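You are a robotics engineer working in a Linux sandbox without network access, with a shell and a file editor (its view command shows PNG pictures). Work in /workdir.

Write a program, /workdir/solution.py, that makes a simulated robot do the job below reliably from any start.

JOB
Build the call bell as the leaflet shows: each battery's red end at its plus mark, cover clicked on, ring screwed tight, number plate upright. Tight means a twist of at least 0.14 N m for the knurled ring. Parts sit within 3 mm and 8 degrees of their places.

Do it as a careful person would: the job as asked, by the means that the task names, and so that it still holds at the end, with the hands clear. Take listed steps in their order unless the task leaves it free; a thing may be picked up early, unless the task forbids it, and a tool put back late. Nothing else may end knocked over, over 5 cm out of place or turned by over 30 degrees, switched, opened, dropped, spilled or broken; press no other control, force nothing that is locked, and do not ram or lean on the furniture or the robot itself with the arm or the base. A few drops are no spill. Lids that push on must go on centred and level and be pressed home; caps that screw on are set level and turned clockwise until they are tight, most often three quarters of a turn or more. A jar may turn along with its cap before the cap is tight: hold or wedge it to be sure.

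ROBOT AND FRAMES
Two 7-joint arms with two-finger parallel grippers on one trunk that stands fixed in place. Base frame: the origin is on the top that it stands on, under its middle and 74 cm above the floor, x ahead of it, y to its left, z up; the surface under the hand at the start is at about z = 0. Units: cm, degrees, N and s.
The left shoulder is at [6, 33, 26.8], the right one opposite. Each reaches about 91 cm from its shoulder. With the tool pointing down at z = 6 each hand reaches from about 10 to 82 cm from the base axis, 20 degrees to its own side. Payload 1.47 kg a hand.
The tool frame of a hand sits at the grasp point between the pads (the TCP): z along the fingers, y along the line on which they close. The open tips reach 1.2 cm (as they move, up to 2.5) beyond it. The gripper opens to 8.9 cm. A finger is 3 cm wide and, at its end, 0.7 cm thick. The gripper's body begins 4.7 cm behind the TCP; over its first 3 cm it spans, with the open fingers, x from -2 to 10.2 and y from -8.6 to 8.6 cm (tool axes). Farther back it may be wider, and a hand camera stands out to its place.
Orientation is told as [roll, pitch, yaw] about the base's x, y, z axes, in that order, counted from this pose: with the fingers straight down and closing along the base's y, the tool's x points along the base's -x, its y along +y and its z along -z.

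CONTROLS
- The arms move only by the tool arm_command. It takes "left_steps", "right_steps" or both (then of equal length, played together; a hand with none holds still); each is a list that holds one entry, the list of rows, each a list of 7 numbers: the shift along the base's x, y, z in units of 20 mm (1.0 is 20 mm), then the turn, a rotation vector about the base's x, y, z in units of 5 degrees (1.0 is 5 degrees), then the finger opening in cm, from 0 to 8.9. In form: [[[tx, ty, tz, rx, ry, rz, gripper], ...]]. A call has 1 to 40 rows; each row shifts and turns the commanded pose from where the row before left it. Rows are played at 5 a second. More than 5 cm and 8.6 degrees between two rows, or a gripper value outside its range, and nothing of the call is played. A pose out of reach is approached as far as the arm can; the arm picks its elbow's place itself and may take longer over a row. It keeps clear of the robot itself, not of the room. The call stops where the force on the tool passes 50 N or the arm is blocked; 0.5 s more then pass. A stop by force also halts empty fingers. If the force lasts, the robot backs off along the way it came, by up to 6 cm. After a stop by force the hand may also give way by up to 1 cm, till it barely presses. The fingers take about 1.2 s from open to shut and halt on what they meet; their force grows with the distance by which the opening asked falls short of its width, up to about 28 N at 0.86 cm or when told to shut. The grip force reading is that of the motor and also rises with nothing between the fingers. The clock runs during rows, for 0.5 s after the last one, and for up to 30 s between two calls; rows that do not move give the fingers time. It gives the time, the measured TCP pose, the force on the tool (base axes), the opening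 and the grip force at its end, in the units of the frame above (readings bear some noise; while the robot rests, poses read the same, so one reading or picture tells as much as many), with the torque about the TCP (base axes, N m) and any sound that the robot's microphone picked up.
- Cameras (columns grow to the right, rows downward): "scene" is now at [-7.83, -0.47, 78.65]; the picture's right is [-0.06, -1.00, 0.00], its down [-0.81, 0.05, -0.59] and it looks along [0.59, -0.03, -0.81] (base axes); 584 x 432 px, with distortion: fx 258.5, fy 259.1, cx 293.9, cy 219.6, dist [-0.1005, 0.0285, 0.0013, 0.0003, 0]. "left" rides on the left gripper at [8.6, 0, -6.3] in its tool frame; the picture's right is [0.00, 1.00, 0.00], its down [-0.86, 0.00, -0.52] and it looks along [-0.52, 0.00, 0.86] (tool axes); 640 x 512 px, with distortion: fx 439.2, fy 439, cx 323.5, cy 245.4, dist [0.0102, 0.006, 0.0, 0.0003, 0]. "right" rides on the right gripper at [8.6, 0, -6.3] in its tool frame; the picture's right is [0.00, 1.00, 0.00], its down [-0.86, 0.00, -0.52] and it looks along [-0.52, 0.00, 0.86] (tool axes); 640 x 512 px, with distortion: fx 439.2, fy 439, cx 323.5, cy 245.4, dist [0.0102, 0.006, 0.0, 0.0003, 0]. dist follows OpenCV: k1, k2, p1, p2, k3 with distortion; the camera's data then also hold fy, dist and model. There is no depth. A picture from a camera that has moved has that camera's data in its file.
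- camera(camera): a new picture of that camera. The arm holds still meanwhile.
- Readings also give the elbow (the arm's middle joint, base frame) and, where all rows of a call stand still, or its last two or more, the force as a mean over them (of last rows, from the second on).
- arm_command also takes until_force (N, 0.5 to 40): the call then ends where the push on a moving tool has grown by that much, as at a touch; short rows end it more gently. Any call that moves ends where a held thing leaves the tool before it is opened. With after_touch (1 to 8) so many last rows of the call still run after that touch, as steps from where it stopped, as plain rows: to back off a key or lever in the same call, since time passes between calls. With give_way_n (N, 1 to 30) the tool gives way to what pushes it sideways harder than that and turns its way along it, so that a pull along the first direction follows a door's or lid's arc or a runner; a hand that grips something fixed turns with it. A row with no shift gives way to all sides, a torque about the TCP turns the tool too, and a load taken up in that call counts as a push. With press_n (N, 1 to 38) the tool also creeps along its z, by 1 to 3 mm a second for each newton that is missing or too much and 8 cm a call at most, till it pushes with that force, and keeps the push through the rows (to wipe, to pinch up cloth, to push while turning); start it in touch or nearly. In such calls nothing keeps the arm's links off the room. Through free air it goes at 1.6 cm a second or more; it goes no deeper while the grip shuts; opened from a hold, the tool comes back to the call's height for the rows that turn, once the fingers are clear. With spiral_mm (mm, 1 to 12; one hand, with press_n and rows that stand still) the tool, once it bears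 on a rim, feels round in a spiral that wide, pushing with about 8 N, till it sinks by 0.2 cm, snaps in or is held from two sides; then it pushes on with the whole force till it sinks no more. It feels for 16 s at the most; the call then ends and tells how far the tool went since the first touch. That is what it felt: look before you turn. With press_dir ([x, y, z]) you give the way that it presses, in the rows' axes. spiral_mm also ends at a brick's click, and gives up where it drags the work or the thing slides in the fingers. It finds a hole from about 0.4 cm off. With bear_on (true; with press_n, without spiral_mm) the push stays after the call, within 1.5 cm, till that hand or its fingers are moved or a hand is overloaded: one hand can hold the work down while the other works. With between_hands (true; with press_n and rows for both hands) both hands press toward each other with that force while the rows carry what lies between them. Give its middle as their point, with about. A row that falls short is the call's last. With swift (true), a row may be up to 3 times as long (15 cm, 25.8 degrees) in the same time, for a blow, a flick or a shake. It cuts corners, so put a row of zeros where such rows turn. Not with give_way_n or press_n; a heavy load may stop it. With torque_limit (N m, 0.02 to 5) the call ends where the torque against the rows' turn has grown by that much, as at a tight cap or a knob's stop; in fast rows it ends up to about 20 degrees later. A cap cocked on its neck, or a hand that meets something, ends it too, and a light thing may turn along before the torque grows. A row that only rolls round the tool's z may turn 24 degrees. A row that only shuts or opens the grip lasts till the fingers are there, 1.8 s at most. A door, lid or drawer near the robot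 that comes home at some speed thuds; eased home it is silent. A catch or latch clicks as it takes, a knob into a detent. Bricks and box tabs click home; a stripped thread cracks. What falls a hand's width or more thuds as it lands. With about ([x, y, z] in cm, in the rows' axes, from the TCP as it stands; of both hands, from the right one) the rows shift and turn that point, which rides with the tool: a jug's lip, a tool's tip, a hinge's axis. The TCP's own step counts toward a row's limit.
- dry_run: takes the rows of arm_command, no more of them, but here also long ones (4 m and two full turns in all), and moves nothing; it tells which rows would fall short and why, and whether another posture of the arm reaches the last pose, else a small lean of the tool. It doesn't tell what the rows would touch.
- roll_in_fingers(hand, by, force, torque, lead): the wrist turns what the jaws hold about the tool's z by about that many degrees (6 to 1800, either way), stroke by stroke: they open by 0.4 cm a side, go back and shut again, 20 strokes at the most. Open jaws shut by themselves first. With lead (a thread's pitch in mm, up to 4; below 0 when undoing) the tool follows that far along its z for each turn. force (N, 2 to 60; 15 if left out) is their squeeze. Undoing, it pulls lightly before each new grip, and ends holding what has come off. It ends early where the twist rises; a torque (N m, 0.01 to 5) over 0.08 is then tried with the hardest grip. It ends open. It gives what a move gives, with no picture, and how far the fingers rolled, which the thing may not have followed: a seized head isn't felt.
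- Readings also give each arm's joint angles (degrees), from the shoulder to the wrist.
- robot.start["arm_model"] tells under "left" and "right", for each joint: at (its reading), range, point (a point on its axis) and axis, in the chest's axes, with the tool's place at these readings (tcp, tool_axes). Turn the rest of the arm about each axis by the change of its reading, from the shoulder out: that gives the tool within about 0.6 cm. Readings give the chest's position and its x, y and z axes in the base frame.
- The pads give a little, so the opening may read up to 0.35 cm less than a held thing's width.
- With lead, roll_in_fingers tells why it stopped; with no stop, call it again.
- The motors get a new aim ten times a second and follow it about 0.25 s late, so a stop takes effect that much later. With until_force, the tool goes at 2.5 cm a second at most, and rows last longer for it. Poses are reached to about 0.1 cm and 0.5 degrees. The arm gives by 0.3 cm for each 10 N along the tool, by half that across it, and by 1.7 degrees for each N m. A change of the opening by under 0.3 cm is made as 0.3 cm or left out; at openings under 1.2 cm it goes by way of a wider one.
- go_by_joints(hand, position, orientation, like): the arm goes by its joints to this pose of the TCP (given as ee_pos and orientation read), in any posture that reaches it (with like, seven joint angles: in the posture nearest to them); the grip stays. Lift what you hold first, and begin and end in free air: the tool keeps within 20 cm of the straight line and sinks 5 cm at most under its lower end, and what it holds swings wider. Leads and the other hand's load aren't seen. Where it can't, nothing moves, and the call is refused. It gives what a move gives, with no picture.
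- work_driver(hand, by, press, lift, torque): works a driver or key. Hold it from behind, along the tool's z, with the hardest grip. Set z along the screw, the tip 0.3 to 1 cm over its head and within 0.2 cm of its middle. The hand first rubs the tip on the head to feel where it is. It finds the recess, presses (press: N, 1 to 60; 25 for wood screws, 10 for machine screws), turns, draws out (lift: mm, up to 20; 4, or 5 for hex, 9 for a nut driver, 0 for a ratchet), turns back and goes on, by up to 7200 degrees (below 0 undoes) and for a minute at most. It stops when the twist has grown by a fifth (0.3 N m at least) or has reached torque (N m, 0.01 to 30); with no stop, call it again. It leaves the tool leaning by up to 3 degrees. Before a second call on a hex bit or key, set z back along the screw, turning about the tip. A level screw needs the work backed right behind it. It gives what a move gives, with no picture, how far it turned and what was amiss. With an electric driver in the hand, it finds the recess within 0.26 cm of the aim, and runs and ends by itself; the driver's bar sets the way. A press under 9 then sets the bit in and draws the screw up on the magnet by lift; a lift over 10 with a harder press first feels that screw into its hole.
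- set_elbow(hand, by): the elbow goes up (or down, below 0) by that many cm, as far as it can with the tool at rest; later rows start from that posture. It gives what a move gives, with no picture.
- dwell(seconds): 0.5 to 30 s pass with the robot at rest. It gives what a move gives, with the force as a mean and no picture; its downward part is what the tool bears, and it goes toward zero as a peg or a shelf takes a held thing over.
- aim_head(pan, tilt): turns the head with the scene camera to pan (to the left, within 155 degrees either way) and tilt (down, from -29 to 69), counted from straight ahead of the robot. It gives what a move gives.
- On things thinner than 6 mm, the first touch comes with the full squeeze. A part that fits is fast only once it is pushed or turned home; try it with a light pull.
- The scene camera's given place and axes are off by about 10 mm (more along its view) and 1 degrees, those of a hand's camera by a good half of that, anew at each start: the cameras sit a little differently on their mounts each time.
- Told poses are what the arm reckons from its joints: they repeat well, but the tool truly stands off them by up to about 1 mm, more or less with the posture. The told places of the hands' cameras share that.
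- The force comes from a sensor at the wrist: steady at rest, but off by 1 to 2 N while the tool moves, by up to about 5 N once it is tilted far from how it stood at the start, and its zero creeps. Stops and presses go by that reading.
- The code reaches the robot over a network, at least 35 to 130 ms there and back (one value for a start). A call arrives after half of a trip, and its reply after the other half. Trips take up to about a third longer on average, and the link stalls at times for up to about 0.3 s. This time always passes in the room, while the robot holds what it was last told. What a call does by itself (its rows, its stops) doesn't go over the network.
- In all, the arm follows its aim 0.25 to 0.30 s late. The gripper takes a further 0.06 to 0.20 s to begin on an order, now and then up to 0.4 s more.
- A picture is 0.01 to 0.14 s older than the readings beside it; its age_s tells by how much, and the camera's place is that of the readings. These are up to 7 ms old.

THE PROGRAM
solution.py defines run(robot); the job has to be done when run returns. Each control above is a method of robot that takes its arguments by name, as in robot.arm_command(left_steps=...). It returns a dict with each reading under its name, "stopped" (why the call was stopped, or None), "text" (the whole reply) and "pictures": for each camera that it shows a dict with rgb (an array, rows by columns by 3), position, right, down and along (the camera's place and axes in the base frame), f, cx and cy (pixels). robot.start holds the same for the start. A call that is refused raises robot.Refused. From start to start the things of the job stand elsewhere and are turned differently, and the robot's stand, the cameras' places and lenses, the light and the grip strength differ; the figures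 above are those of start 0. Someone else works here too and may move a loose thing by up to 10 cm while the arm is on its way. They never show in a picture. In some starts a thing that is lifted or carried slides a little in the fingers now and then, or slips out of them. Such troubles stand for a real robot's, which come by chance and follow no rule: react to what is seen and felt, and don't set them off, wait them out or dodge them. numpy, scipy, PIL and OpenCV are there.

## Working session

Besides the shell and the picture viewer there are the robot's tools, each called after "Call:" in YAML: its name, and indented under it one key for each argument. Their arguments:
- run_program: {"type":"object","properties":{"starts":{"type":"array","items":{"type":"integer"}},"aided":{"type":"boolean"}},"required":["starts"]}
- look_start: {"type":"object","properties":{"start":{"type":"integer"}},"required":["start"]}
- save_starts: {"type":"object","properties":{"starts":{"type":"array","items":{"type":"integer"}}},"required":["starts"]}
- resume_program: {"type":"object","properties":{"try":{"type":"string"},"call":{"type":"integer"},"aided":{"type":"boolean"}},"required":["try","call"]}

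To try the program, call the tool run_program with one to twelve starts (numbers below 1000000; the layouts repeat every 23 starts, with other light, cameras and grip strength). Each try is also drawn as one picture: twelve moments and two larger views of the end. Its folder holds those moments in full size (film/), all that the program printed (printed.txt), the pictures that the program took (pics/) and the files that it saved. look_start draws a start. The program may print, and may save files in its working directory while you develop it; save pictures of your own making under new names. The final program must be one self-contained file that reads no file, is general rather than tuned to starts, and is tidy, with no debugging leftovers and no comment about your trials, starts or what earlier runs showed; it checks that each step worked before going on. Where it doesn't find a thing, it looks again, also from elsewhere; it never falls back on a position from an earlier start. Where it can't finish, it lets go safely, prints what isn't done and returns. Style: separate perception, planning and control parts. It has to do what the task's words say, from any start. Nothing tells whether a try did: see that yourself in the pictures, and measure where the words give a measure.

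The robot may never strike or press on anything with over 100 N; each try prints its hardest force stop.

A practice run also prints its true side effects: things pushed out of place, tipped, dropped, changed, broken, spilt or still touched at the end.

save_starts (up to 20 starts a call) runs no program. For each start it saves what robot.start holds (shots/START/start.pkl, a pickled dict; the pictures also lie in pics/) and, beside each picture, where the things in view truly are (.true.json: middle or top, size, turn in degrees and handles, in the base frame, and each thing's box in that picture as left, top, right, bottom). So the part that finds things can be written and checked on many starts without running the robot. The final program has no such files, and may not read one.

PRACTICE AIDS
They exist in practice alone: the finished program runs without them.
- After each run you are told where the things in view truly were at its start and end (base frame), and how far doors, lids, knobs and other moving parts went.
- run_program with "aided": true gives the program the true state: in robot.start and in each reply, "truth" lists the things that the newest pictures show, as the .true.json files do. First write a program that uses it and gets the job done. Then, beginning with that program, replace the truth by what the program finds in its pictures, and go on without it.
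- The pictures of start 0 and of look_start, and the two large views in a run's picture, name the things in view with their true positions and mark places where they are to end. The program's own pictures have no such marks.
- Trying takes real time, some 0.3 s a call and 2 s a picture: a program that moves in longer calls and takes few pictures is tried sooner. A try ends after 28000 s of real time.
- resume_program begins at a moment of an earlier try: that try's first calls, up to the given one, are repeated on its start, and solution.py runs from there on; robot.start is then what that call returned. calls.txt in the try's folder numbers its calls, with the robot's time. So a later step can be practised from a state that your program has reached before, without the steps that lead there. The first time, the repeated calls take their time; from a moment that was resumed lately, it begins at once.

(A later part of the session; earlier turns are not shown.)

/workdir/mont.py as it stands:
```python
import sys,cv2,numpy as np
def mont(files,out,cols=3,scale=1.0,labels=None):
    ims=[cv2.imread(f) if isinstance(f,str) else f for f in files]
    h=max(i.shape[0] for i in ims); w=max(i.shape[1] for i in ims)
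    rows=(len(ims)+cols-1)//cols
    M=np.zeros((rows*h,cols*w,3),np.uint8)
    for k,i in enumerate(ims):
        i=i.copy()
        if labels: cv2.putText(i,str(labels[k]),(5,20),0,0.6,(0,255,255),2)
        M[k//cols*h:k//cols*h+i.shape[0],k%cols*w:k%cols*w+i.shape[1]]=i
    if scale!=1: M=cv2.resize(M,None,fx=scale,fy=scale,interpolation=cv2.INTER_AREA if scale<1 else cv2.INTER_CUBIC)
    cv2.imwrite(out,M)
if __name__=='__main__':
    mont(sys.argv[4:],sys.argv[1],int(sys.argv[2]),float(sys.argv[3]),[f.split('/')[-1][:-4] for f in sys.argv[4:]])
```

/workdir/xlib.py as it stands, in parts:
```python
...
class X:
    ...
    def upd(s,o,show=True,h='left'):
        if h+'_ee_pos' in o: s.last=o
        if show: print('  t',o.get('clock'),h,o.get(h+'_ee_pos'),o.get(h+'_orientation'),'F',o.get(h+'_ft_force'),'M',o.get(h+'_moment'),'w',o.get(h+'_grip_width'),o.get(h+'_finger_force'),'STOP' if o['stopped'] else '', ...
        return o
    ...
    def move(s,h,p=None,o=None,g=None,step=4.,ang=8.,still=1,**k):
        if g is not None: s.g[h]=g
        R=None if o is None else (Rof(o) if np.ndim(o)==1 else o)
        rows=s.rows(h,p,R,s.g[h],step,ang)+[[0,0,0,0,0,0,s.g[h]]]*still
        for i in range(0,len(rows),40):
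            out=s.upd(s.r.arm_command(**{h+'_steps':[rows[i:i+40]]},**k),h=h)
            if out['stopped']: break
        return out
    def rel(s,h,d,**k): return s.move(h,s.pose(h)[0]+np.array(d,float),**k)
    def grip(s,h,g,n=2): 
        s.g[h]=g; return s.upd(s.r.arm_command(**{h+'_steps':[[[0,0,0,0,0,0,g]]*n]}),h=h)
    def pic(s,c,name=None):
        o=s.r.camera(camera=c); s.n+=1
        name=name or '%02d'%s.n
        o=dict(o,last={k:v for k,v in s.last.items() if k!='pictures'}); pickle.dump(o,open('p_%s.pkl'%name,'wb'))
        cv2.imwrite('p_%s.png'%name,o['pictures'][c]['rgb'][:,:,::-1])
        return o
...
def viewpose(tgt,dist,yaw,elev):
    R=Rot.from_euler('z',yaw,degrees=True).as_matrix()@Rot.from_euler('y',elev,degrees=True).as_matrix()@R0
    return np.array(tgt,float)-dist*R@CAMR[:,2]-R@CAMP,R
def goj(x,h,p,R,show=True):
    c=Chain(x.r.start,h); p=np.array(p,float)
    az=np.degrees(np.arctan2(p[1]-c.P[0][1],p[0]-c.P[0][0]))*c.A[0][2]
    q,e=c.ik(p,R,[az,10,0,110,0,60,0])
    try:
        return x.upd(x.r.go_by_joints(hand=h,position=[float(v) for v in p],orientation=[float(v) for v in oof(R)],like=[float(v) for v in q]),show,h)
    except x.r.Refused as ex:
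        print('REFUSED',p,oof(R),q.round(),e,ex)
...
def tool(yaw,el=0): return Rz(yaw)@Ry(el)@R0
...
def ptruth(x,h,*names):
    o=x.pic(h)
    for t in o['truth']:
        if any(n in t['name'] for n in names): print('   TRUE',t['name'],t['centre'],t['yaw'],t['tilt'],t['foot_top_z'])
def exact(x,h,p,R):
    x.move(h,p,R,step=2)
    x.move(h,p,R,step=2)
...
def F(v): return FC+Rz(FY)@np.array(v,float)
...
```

View /workdir/v/a.png

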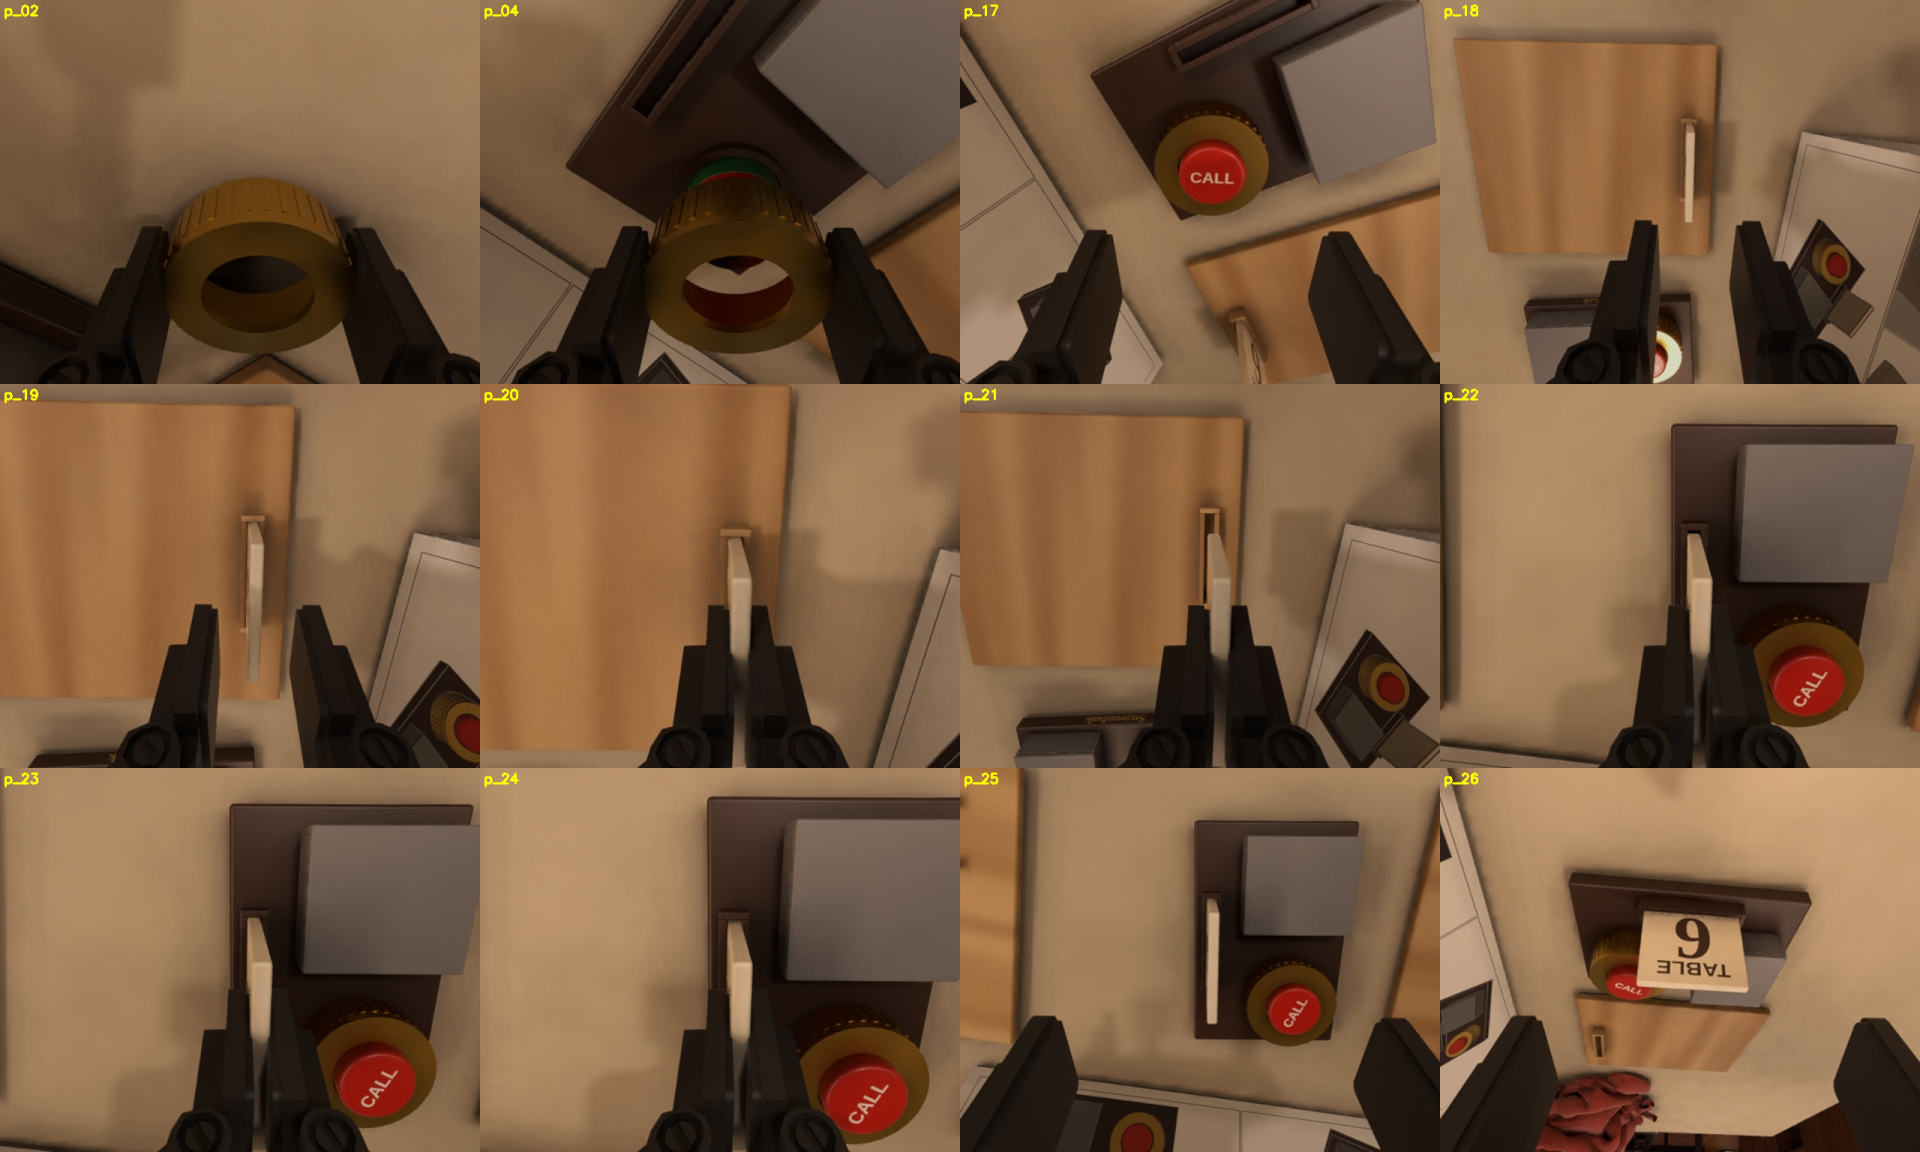

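```bash
cd /workdir; tail -1 runs/013_start0/calls.txt;  cat > e1.py <<'E'
def run(robot):
    x=X(robot); h='left'
    p,R=viewpose(F([0,2,3]),22,180,-20); goj(x,h,[45,20,25],tool(-90)); goj(x,h,p,R); x.pic(h)
    x.grip(h,6.3)
    S=[-3.72,-1.21,0]; R=tool(-50)
    goj(x,h,F(S)+[0,0,14],R)
    exact(x,h,F(S)+[0,0,9],R); x.move(h,F(S)+[0,0,4.55],R,step=.5,until_force=5); x.grip(h,0)
    for i in range(4):
        o=x.upd(robot.arm_command(left_steps=[[[0,0,0,0,0,-1,0]]*3],press_n=6,torque_limit=.25))
        ptruth(x,h,'ring')
        if o['stopped']: break
E
cat > e1.py <<'E'
def run(robot):
    x=X(robot); h='left'
    x.grip(h,6.3); x.rel(h,[0,0,5]); ptruth(x,h,'ring')
    S=[-3.72,-1.21,0]; R=tool(-45)
    goj(x,h,F(S)+[0,0,12],R)
    exact(x,h,F(S)+[0,0,7],R); x.move(h,F(S)+[0,0,4.3],R,step=.5,until_force=5); x.grip(h,0)
    for i in range(20):
        o=x.upd(robot.arm_command(left_steps=[[[0,0,0,0,0,-1,0]]*3],press_n=8,torque_limit=.25))
        if i%3==0: ptruth(x,h,'ring')
        if o['stopped']: break
    print(o['stopped']); ptruth(x,h,'foot','button','ring')
    for i in range(5):
        o=x.upd(robot.arm_command(left_steps=[[[0,0,0,0,0,-.2,0]]*2+[[0]*7]*3])); ptruth(x,h,'ring','foot')
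        if o['left_moment'][2]>.35: break
    x.grip(h,6.3); x.rel(h,[0,0,8]); ptruth(x,h,'ring','foot')
    p,R=viewpose([73.5,-.6,4],24,160,0); goj(x,h,[55,20,25],tool(-90)); goj(x,h,p+[0,-4,2],R); x.pic(h)
E
cat kin0.py xlib.py e1.py > solution.py; grep -n ' 310\.' runs/013_start0/calls.txt
```

```text
262 362.8 s camera
225:225 310.8 s arm_command
```

Call:
resume_program:
  try: "runs/013_start0"
  call: 225
  aided: true

```text
start 0: the program ran to its end; ended at 347 s after 31 calls; force stops 0; side effects: none; picture: runs/014_start0/film.png
truly, at the start (base frame, cm): call bell foot middle [55.2, 5.6, 1.4], turned 95.0 degrees; bell battery middle [38.1, 6.1, 1.7], turned -65.0 degrees; bell battery middle [29.3, 11.2, 1.7], turned 174.0 degrees; radio module middle [69.4, 4.3, 2.1], turned -167.0 degrees; bell button middle [65.6, 11.3, 1.8], turned 20.0 degrees; table number plate middle [73.5, -0.6, 4.0], turned -178.0 degrees; battery cover middle [33.6, -0.7, 2.1], turned -89.0 degrees; knurled ring middle [82.7, 3.6, 1.9], turned 12.0 degrees; call bell leaflet middle [54.4, -17.6, 13.3], turned 176.0 degrees; battery board middle [31.3, 5.9, 0.9], turned 174.0 degrees; bell parts board middle [73.3, 6.9, 1.0], turned -178.0 degrees
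truly, at the end (base frame, cm): call bell foot middle [55.6, 5.9, 1.4], turned 93.0 degrees; bell button middle [56.9, 2.2, 3.8], turned 163.0 degrees; table number plate middle [73.5, -0.6, 4.0], turned -178.0 degrees; battery cover middle [56.6, 9.6, 2.5], turned -87.0 degrees; knurled ring middle [57.0, 2.2, 2.6], turned 9.0 degrees; bell parts board middle [73.3, 6.9, 1.0], turned -178.0 degrees; battery board middle [31.3, 5.9, 0.9], turned 175.0 degrees; call bell leaflet middle [54.4, -17.6, 13.3], turned 176.0 degrees
.9] F [-8.3, -0.8, 8.4] M [0.12, -0.07, 0.05] w 5.61 27.8  []
   TRUE knurled ring [56.2, 2.2, 2.6] 118.0 0 [1.6, 3.7]
  t 329.5 left [56.32, 1.74, 4.39] [0.0, 0.0, -75.2] F [-10.4, 0.0, 9.3] M [0.05, -0.03, 0.07] w 5.61 26.9  []
  t 330.7 left [56.22, 1.73, 4.39] [0.0, -0.1, -90.2] F [-10.2, -1.2, 8.0] M [0.1, 0.15, 0.07] w 5.61 27.1  []
  t 332.0 left [56.58, 1.92, 4.37] [0.0, -0.1, -104.8] F [-5.7, -0.2, 7.3] M [0.11, 0.07, 0.05] w 5.61 27.3  []
   TRUE knurled ring [56.7, 2.4, 2.6] 74.0 0 [1.5, 3.7]
  t 333.4 left [56.46, 1.96, 4.38] [0.0, -0.1, -120.0] F [-9.0, 2.4, 9.1] M [0.09, 0.08, 0.07] w 5.61 26.8  []
  t 334.6 left [56.37, 2.01, 4.36] [0.0, 0.1, -135.1] F [-9.9, 2.5, 8.9] M [0.09, 0.23, 0.06] w 5.61 26.6  []
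  t 335.8 left [56.33, 2.12, 4.35] [0.0, -0.1, -149.6] F [-9.6, 3.3, 7.4] M [0.25, 0.13, 0.17] w 5.61 27.1  []
   TRUE knurled ring [56.7, 2.4, 2.6] 29.0 0 [1.5, 3.7]
  t 337.2 left [56.54, 2.1, 4.32] [0.0, 0.0, -164.3] F [-4.8, 2.0, 5.4] M [0.27, 0.13, 0.26] w 5.61 27.3  []
  t 338.5 left [56.8, 2.22, 4.23] [0.2, -0.1, -179.1] F [-2.4, 2.6, 5.6] M [0.06, -0.01, 0.25] w 5.52 25.3  []
  t 339.7 left [56.85, 2.22, 4.12] [0.0, 0.1, 173.2] F [-1.8, 0.0, 1.0] M [0.07, -0.05, -0.05] w 5.43 23.0 STOP ['stopped in row 3 (left hand): the torque grew by the amount asked; the commanded pose is now the measured one']
   TRUE knurled ring [57.0, 2.2, 2.6] 10.0 0 [1.5, 3.7]
stopped in row 3 (left hand): the torque grew by the amount asked; the commanded pose is now the measured one
   TRUE call bell foot [55.5, 5.8, 1.4] 93.0 0 [0.0, 2.7]
   TRUE bell button [56.9, 2.2, 3.8] 164.0 0 [3.0, 4.5]
   TRUE knurled ring [57.0, 2.2, 2.6] 10.0 0 [1.5, 3.7]
  t 341.6 left [56.85, 2.21, 4.13] [-0.1, 0.0, 172.5] F [-3.7, 0.2, 1.2] M [0.02, -0.04, 0.54] w 5.43 23.3  []
   TRUE call bell foot [55.6, 5.9, 1.4] 93.0 0 [0.0, 2.7]
   TRUE knurled ring [57.0, 2.2, 2.6] 9.0 0 [1.5, 3.7]
  t 343.3 left [56.89, 2.2, 4.16] [-0.1, 0.1, 171.5] F [-0.3, -1.2, 0.4] M [0.05, -0.03, -0.01] w 6.24 0.0  []
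  t 344.5 left [56.93, 2.21, 12.16] [-0.1, 0.1, 171.5] F [-0.5, -0.2, 0.6] M [0.03, -0.06, 0.0] w 6.27 0.0  []
   TRUE call bell foot [55.6, 5.9, 1.4] 93.0 0 [0.0, 2.7]
   TRUE knurled ring [57.0, 2.2, 2.6] 9.0 0 [1.5, 3.7]
  t 346.9 left [54.95, 20.07, 25.05] [0.2, -0.2, -90.0] F [-0.3, -0.2, 0.1] M [0.02, -0.04, -0.01] w 6.27 0.1  []
REFUSED [77.0783495  -5.90241271 20.244     ] [  0.   0. 160.] [29. 62.  0. 30.  0. 86.  9.] 10.19839446856553 it found no way there; nothing moved
```

```bash
cd /workdir; R=runs/014_start0; head -14 $R/printed.txt | cut -c1-230; python3 mont.py v/a.png 4 .75 $(ls $R/p_*.png | head -4)
```

```text
  t 312.5 left [56.73, 1.97, 4.35] [0.0, -0.1, -20.7] F [-0.1, -0.4, 0.3] M [0.04, -0.02, -0.01] w 6.36 0.0  []
  t 313.8 left [56.73, 2.06, 9.11] [-0.2, 0.0, -20.7] F [-0.3, -0.1, 0.2] M [-0.01, -0.04, -0.02] w 6.36 0.1  []
   TRUE knurled ring [56.7, 2.0, 2.6] 84.0 0 [1.5, 3.7]
  t 320.8 left [56.71, 2.01, 12.0] [0.1, 0.2, -44.8] F [-0.2, -0.1, 0.1] M [0.0, -0.03, -0.01] w 6.36 0.1  []
  t 322.3 left [56.67, 2.08, 6.97] [0.0, -0.3, -45.4] F [-0.3, -0.3, 0.5] M [0.04, -0.04, 0.0] w 6.36 0.0  []
  t 323.3 left [56.77, 1.98, 6.99] [-0.4, 0.1, -44.9] F [-0.3, -0.2, 0.3] M [0.01, -0.05, -0.01] w 6.36 0.0  []
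  t 325.4 left [56.64, 2.07, 4.35] [0.3, 0.1, -44.9] F [-0.4, -0.2, 0.6] M [0.02, -0.07, -0.01] w 6.36 0.0  []
  t 326.8 left [56.53, 1.88, 4.4] [0.1, 0.1, -45.2] F [-5.1, -1.1, 3.4] M [0.07, -0.07, 0.03] w 5.61 27.0  []
  t 328.1 left [56.42, 1.78, 4.4] [0.1, 0.1, -59.9] F [-8.3, -0.8, 8.4] M [0.12, -0.07, 0.05] w 5.61 27.8  []
   TRUE knurled ring [56.2, 2.2, 2.6] 118.0 0 [1.6, 3.7]
  t 329.5 left [56.32, 1.74, 4.39] [0.0, 0.0, -75.2] F [-10.4, 0.0, 9.3] M [0.05, -0.03, 0.07] w 5.61 26.9  []
  t 330.7 left [56.22, 1.73, 4.39] [0.0, -0.1, -90.2] F [-10.2, -1.2, 8.0] M [0.1, 0.15, 0.07] w 5.61 27.1  []
  t 332.0 left [56.58, 1.92, 4.37] [0.0, -0.1, -104.8] F [-5.7, -0.2, 7.3] M [0.11, 0.07, 0.05] w 5.61 27.3  []
   TRUE knurled ring [56.7, 2.4, 2.6] 74.0 0 [1.5, 3.7]
```

View /workdir/v/a.png

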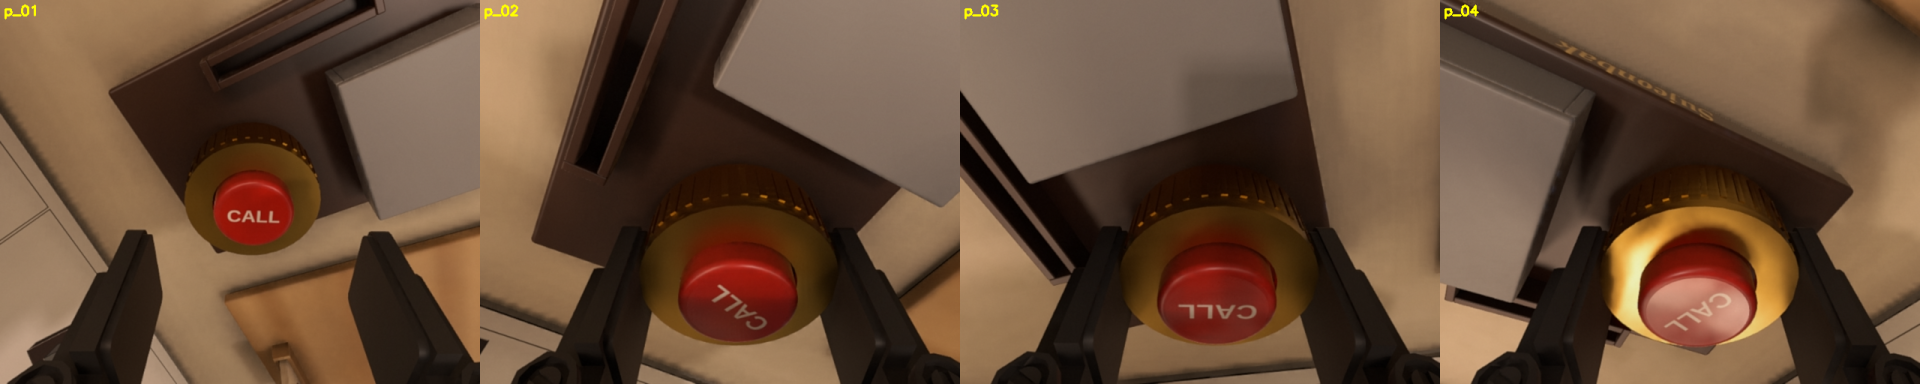

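```bash
cd /workdir && ls && cat kin0.py && cat xlib.py && ls runs
```

```text
an1.py
an2.py
an3.py
e1.py
kin0.py
mont.py
pics
runs
shots
solution.py
start0
tab.py
v
xlib.py
import numpy as np
from scipy.spatial.transform import Rotation as Rot
class Chain:
    def __init__(s,start,h):
        m=start['arm_model'][h]
        C=np.array(start['chest axes'],float).T; c=np.array(start['chest position'],float)
        s.at=np.array(m['at']); s.lim=np.array(m['range'])
        s.P=np.array(m['point'])@C.T+c; A=np.array(m['axis'])@C.T; s.A=A/np.linalg.norm(A,axis=1)[:,None]
        s.tcp=C@np.array(m['tcp'])+c; s.R=C@np.array(m['tool_axes']).T
    def fk(s,q):
        q=np.atleast_2d(q); n=len(q)
        R=np.tile(np.eye(3),(n,1,1)); t=np.zeros((n,3)); P=[];A=[]
        for j in range(7):
            P.append(R@s.P[j]+t); A.append(R@s.A[j])
            Rj=Rot.from_rotvec(np.radians(q[:,j]-s.at[j])[:,None]*s.A[j]).as_matrix()
            t=t+np.einsum('nij,nj->ni',R,s.P[j]-Rj@s.P[j]); R=R@Rj
        return R@s.tcp+t,R@s.R,np.stack(P,1),np.stack(A,1)
    def ik(s,p,R,q0,fix=(2,),it=60):
        q=np.array(q0,float)[None].copy()
        for _ in range(it):
            t,Rt,P,A=s.fk(q)
            e=np.r_[p-t[0],20*Rot.from_matrix(R@Rt[0].T).as_rotvec()]
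            J=np.r_[np.cross(A[0],t[0]-P[0]).T,20*A[0].T]
            J[:,list(fix)]=0
            dq=np.degrees(J.T@np.linalg.solve(J@J.T+0.3*np.eye(6),e))
            dq*=min(1,20/max(abs(dq).max(),1e-9))
            q[0]+=dq
            q[0,6]=(q[0,6]+180)%360-180
            q[0,:6]=np.clip(q[0,:6],s.lim[:6,0],s.lim[:6,1])
        return q[0],np.linalg.norm(e)
import numpy as np, cv2, pickle, time
from scipy.spatial.transform import Rotation as Rot
R0=np.diag([-1.,1.,-1.])
def Rof(o): return Rot.from_euler('xyz',o,degrees=True).as_matrix()@R0
def oof(R): return Rot.from_matrix(R@R0.T).as_euler('xyz',degrees=True)
class X:
    def __init__(s,robot):
        s.r=robot; s.last=robot.start; s.g={h:robot.start[h+'_grip_width'] for h in('left','right')}; s.n=0
    def pose(s,h): return np.array(s.last[h+'_ee_pos'],float),Rof(s.last[h+'_orientation'])
    def upd(s,o,show=True,h='left'):
        if h+'_ee_pos' in o: s.last=o
        if show: print('  t',o.get('clock'),h,o.get(h+'_ee_pos'),o.get(h+'_orientation'),'F',o.get(h+'_ft_force'),'M',o.get(h+'_moment'),'w',o.get(h+'_grip_width'),o.get(h+'_finger_force'),'STOP' if o['stopped'] else '',[l[:160] for l in o['text'].split('\n') if not l.startswith(('left_','right_','clock','chest','head','left joints','right joints'))])
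        return o
    def rows(s,h,p,R,g,step=4.,ang=8.):
        p0,Ra=s.pose(h)
        d=np.array(p,float)-p0 if p is not None else np.zeros(3)
        rv=np.degrees(Rot.from_matrix(R@Ra.T).as_rotvec()) if R is not None else np.zeros(3)
        n=int(max(1,np.ceil(np.linalg.norm(d)/step),np.ceil(np.linalg.norm(rv)/ang)))
        return [[*map(float,d/n/2),*map(float,rv/n/5),float(g)]]*n
    def move(s,h,p=None,o=None,g=None,step=4.,ang=8.,still=1,**k):
        if g is not None: s.g[h]=g
        R=None if o is None else (Rof(o) if np.ndim(o)==1 else o)
        rows=s.rows(h,p,R,s.g[h],step,ang)+[[0,0,0,0,0,0,s.g[h]]]*still
        for i in range(0,len(rows),40):
            out=s.upd(s.r.arm_command(**{h+'_steps':[rows[i:i+40]]},**k),h=h)
            if out['stopped']: break
        return out
    def rel(s,h,d,**k): return s.move(h,s.pose(h)[0]+np.array(d,float),**k)
    def grip(s,h,g,n=2): 
        s.g[h]=g; return s.upd(s.r.arm_command(**{h+'_steps':[[[0,0,0,0,0,0,g]]*n]}),h=h)
    def pic(s,c,name=None):
        o=s.r.camera(camera=c); s.n+=1
        name=name or '%02d'%s.n
        o=dict(o,last={k:v for k,v in s.last.items() if k!='pictures'}); pickle.dump(o,open('p_%s.pkl'%name,'wb'))
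        cv2.imwrite('p_%s.png'%name,o['pictures'][c]['rgb'][:,:,::-1])
        return o
CAMP=np.array([8.6,0,-6.3])
CAMR=np.array([[0,1,0],[-0.856,0,-0.517],[-0.517,0,0.856]]).T
def viewpose(tgt,dist,yaw,elev):
    R=Rot.from_euler('z',yaw,degrees=True).as_matrix()@Rot.from_euler('y',elev,degrees=True).as_matrix()@R0
    return np.array(tgt,float)-dist*R@CAMR[:,2]-R@CAMP,R
def goj(x,h,p,R,show=True):
    c=Chain(x.r.start,h); p=np.array(p,float)
    az=np.degrees(np.arctan2(p[1]-c.P[0][1],p[0]-c.P[0][0]))*c.A[0][2]
    q,e=c.ik(p,R,[az,10,0,110,0,60,0])
    try:
        return x.upd(x.r.go_by_joints(hand=h,position=[float(v) for v in p],orientation=[float(v) for v in oof(R)],like=[float(v) for v in q]),show,h)
    except x.r.Refused as ex:
        print('REFUSED',p,oof(R),q.round(),e,ex)
def tip(w): return -3.0+np.sqrt(5.5**2-((w-1.9)/2)**2)
def Rz(a): return Rot.from_euler('z',a,degrees=True).as_matrix()
def Ry(a): return Rot.from_euler('y',a,degrees=True).as_matrix()
def tool(yaw,el=0): return Rz(yaw)@Ry(el)@R0
def truth(x,name):
    return [t for t in x.r.camera(camera='scene')['truth'] if t['name']==name]
def ptruth(x,h,*names):
    o=x.pic(h)
    for t in o['truth']:
        if any(n in t['name'] for n in names): print('   TRUE',t['name'],t['centre'],t['yaw'],t['tilt'],t['foot_top_z'])
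def exact(x,h,p,R):
    x.move(h,p,R,step=2)
    x.move(h,p,R,step=2)
FC=np.array([55.175,5.635,0]);FY=94.87
def F(v): return FC+Rz(FY)@np.array(v,float)
def push(x,h,n,d=.15,fmax=30,names=()):
    for i in range(n):
        o=x.rel(h,[0,0,-d],step=.08,until_force=30,still=2)
        if o['left_ft_force'][2]>fmax: break
    ptruth(x,h,*names)
002_start1
004_start0
005_start0
006_start0
007_start0
008_start0
009_start0
010_start0
011_start0
012_start0
013_start0
014_start0
```

```bash
cd /workdir && cat tab.py && cat an3.py && ls shots/0 shots/0/pics && cat shots/0/pics/*scene*.true.json | head -c 5000
```

```text
import json,pickle,glob,os,sys
for s in range(40):
    if not os.path.exists(f'shots/{s}/start.pkl'): continue
    d=pickle.load(open(f'shots/{s}/start.pkl','rb'))
    th={}
    for c in ['scene','right','left']:
        for t in json.load(open(f'shots/{s}/pics/000_{c}.true.json'))['things']:
            th[(t['name'],tuple(t.get('centre',[0])))]=t
    if s<5: continue
    print('START',s,'L',d['left_ee_pos'],'R',d['right_ee_pos'],d['head pan, tilt'])
    if s<25:
      for k in sorted(th):
        t=th[k]
        if 'size' not in t: print('  ',t); continue
        print('   %-12s'%t['name'][-12:],*t['centre'],'y',t['yaw'],'t',t['tilt'])
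from an2 import *
from scipy.ndimage import map_coordinates,gaussian_filter
names='yaw fx fy hb hx hy hw hl hz px py pz cx cy ro ri cz sx sy sl sw il iw sz dz'.split()
x0=dict(yaw=94.1,fx=55.2,fy=5.6,hb=1.35,hx=3.7,hy=-1.2,hw=2.5,hl=2.9,hz=1.72,px=1.35,py=1.6,pz=1.73,cx=-3.75,cy=-1.2,ro=2.35,ri=2.0,cz=2.3,sx=0,sy=3.8,sl=3.25,sw=.6,il=2.95,iw=.3,sz=2.9,dz=0)
def seg(a,b,n,side=None):
    a=np.array(a,float);b=np.array(b,float);t=np.linspace(.1,.9,n)[:,None]; return a+(b-a)*t,np.tile((b-a)/np.linalg.norm(b-a),(n,1))
def rectE(cx,cy,a,b,z,n):
    c=[(cx-a,cy-b,z),(cx+a,cy-b,z),(cx+a,cy+b,z),(cx-a,cy+b,z)]
    return [seg(c[i],c[(i+1)%4],n[i%2]) for i in range(4)]
def circ(cx,cy,r,z,n):
    a=np.arange(n)*2*np.pi/n; return np.c_[cx+r*np.cos(a),cy+r*np.sin(a),np.full(n,z)],np.c_[-np.sin(a),np.cos(a),0*a]
def model(d):
    E=[]
    for e in rectE(0,0,7.5,5,d['hb'],(30,20)): E.append(('top',e))
    for e in rectE(0,0,7.5,5,d['dz'],(30,20)): E.append(('bot',e))
    for e in rectE(d['hx'],d['hy'],d['hw'],d['hl'],d['hz'],(20,20)): E.append(('hold',e))
    for s in (1,-1):
        for e in rectE(d['hx']-s*d['px'],d['hy']+s*d['py'],.6,.125,d['pz'],(2,1))+rectE(d['hx']-s*d['px'],d['hy']+s*d['py'],.125,.6,d['pz'],(1,2)): E.append(('plus',e))
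    E.append(('ro',circ(d['cx'],d['cy'],d['ro'],d['cz'],60)))
    E.append(('ri',circ(d['cx'],d['cy'],d['ri'],d['cz'],60)))
    for e in rectE(d['sx'],d['sy'],d['sl'],d['sw'],d['sz'],(20,3)): E.append(('so',e))
    for e in rectE(d['sx'],d['sy'],d['il'],d['iw'],d['sz'],(20,2)): E.append(('si',e))
    R=Rot.from_euler('z',d['yaw'],degrees=True).as_matrix()
    return np.concatenate([e[0] for _,e in E])@R.T+[d['fx'],d['fy'],0],np.concatenate([e[1] for _,e in E])@R.T,np.concatenate([[n]*len(e[0]) for n,e in E])
x=np.r_[he,[x0[n] for n in names]]; x[6+names.index('dz')]=.2
ims=[np.log(gaussian_filter(v[0]['rgb'].astype(float),(.6,.6,0))+15) for v in views]
for W in [5,4,3,2.5,2,2]:
    P,T,N=model(dict(zip(names,x[6:]))); obs=[]
    for k,(p,t,R) in enumerate(views):
        u=proj(p,P,x[:6]); tt=proj(p,P+.01*T,x[:6])-u; n=np.c_[tt[:,1],-tt[:,0]]; n/=np.linalg.norm(n,axis=1)[:,None]
        s=np.arange(-W-.5,W+.6,.25); q=u[:,None]+s[None,:,None]*n[:,None]
        pr=np.stack([map_coordinates(ims[k][...,c],[q[...,1],q[...,0]],order=1) for c in range(3)],-1)
        g=np.linalg.norm(pr[:,4:]-pr[:,:-4],axis=2); i=g.argmax(1); ok=(i>0)&(i<g.shape[1]-1)&(g.max(1)>.08)
        out=np.c_[T[:,1],-T[:,0],0*T[:,0]]; face=((p['position']-P)*out).sum(1)
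        ok&=~((N=='bot')&(face<3))&~((N=='hold')&(face>0))
        obs.append((ok,u+s[2:-2][i][:,None]*n,n))
    def res(x):
        P=model(dict(zip(names,x[6:])))[0]
        return np.concatenate([((proj(views[k][0],P,x[:6])-m)*n).sum(1)[ok] for k,(ok,m,n) in enumerate(obs)])
    r=least_squares(res,x,loss='cauchy',f_scale=.5); x=r.x
    print(W,x[:6],np.median(abs(r.fun)))
print({n:round(float(v),3) for n,v in zip(names,x[6:])})
from mont import mont
o=[]
for k in [3,4,7,13]:
    p=views[k][0]; im=cv2.resize((255*(p['rgb'][60:420,110:530,::-1]/255.)**.6).astype(np.uint8),None,fx=2.2,fy=2.2,interpolation=cv2.INTER_CUBIC)
    for u in proj(p,model(dict(zip(names,x[6:])))[0],x[:6]): cv2.circle(im,tuple(int(v) for v in ((u-[110,60]+.5)*2.2-.5).round()),1,(0,255,0),-1)
    o.append(im)
mont(o,'v/a.png',2)
shots/0:
pics
start.pkl

shots/0/pics:
000_left.json
000_left.png
000_left.true.json
000_right.json
000_right.png
000_right.true.json
000_scene.json
000_scene.png
000_scene.true.json
{"time_s": 0.0, "things": [{"name": "call bell foot", "centre": [55.2, 5.6, 1.4], "size": [15.0, 10.0, 2.7], "yaw": 95.0, "tilt": 0, "foot_top_z": [0.0, 2.7], "box": [245, 198, 285, 223]}, {"name": "bell battery", "centre": [38.1, 6.1, 1.7], "size": [1.4, 5.0, 1.4], "yaw": -65.0, "tilt": 0, "foot_top_z": [1.0, 2.4], "box": [258, 240, 268, 253]}, {"name": "bell battery", "centre": [29.3, 11.2, 1.7], "size": [1.4, 5.0, 1.4], "yaw": 174.0, "tilt": 0, "foot_top_z": [1.0, 2.4], "box": [240, 268, 256, 273]}, {"name": "radio module", "centre": [69.4, 4.3, 2.1], "size": [3.9, 3.9, 2.1], "yaw": -167.0, "tilt": 0, "foot_top_z": [1.0, 3.1], "box": [263, 178, 273, 187]}, {"name": "bell button", "centre": [65.6, 11.3, 1.8], "size": [3.9, 3.9, 1.5], "yaw": 20.0, "tilt": 0, "foot_top_z": [1.0, 2.5], "box":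 [246, 186, 256, 195]}, {"name": "table number plate", "centre": [73.5, -0.6, 4.0], "size": [5.8, 0.5, 6.0], "yaw": -178.0, "tilt": 0, "foot_top_z": [1.0, 7.0]}, {"name": "battery cover", "centre": [33.6, -0.7, 2.1], "size": [5.6, 6.4, 2.2], "yaw": -89.0, "tilt": 0, "foot_top_z": [1.0, 3.2], "box": [274, 246, 292, 267]}, {"name": "knurled ring", "centre": [82.7, 3.6, 1.9], "size": [5.6, 5.6, 2.2], "yaw": 12.0, "tilt": 18, "foot_top_z": [-0.2, 3.9], "box": [263, 157, 275, 166]}, {"name": "call bell leaflet", "centre": [54.4, -17.6, 13.3], "size": [42.0, 19.3, 26.5], "yaw": 176.0, "tilt": 0, "foot_top_z": [0.0, 26.5], "box": [299, 131, 359, 258]}, {"name": "battery board", "centre": [31.3, 5.9, 0.9], "size": [14.0, 19.0, 1.7], "yaw": 174.0, "tilt": 0, "foot_top_z": [0.0, 1.7], "box": [233, 246, 292, 286]}, {"name": "bell parts board", "centre": [73.3, 6.9, 1.0], "size": [17.0, 19.0, 2.0], "yaw": -178.0, "tilt": 0, "foot_top_z": [0.0, 2.0], "box": [239, 164, 285, 194]}]}
```

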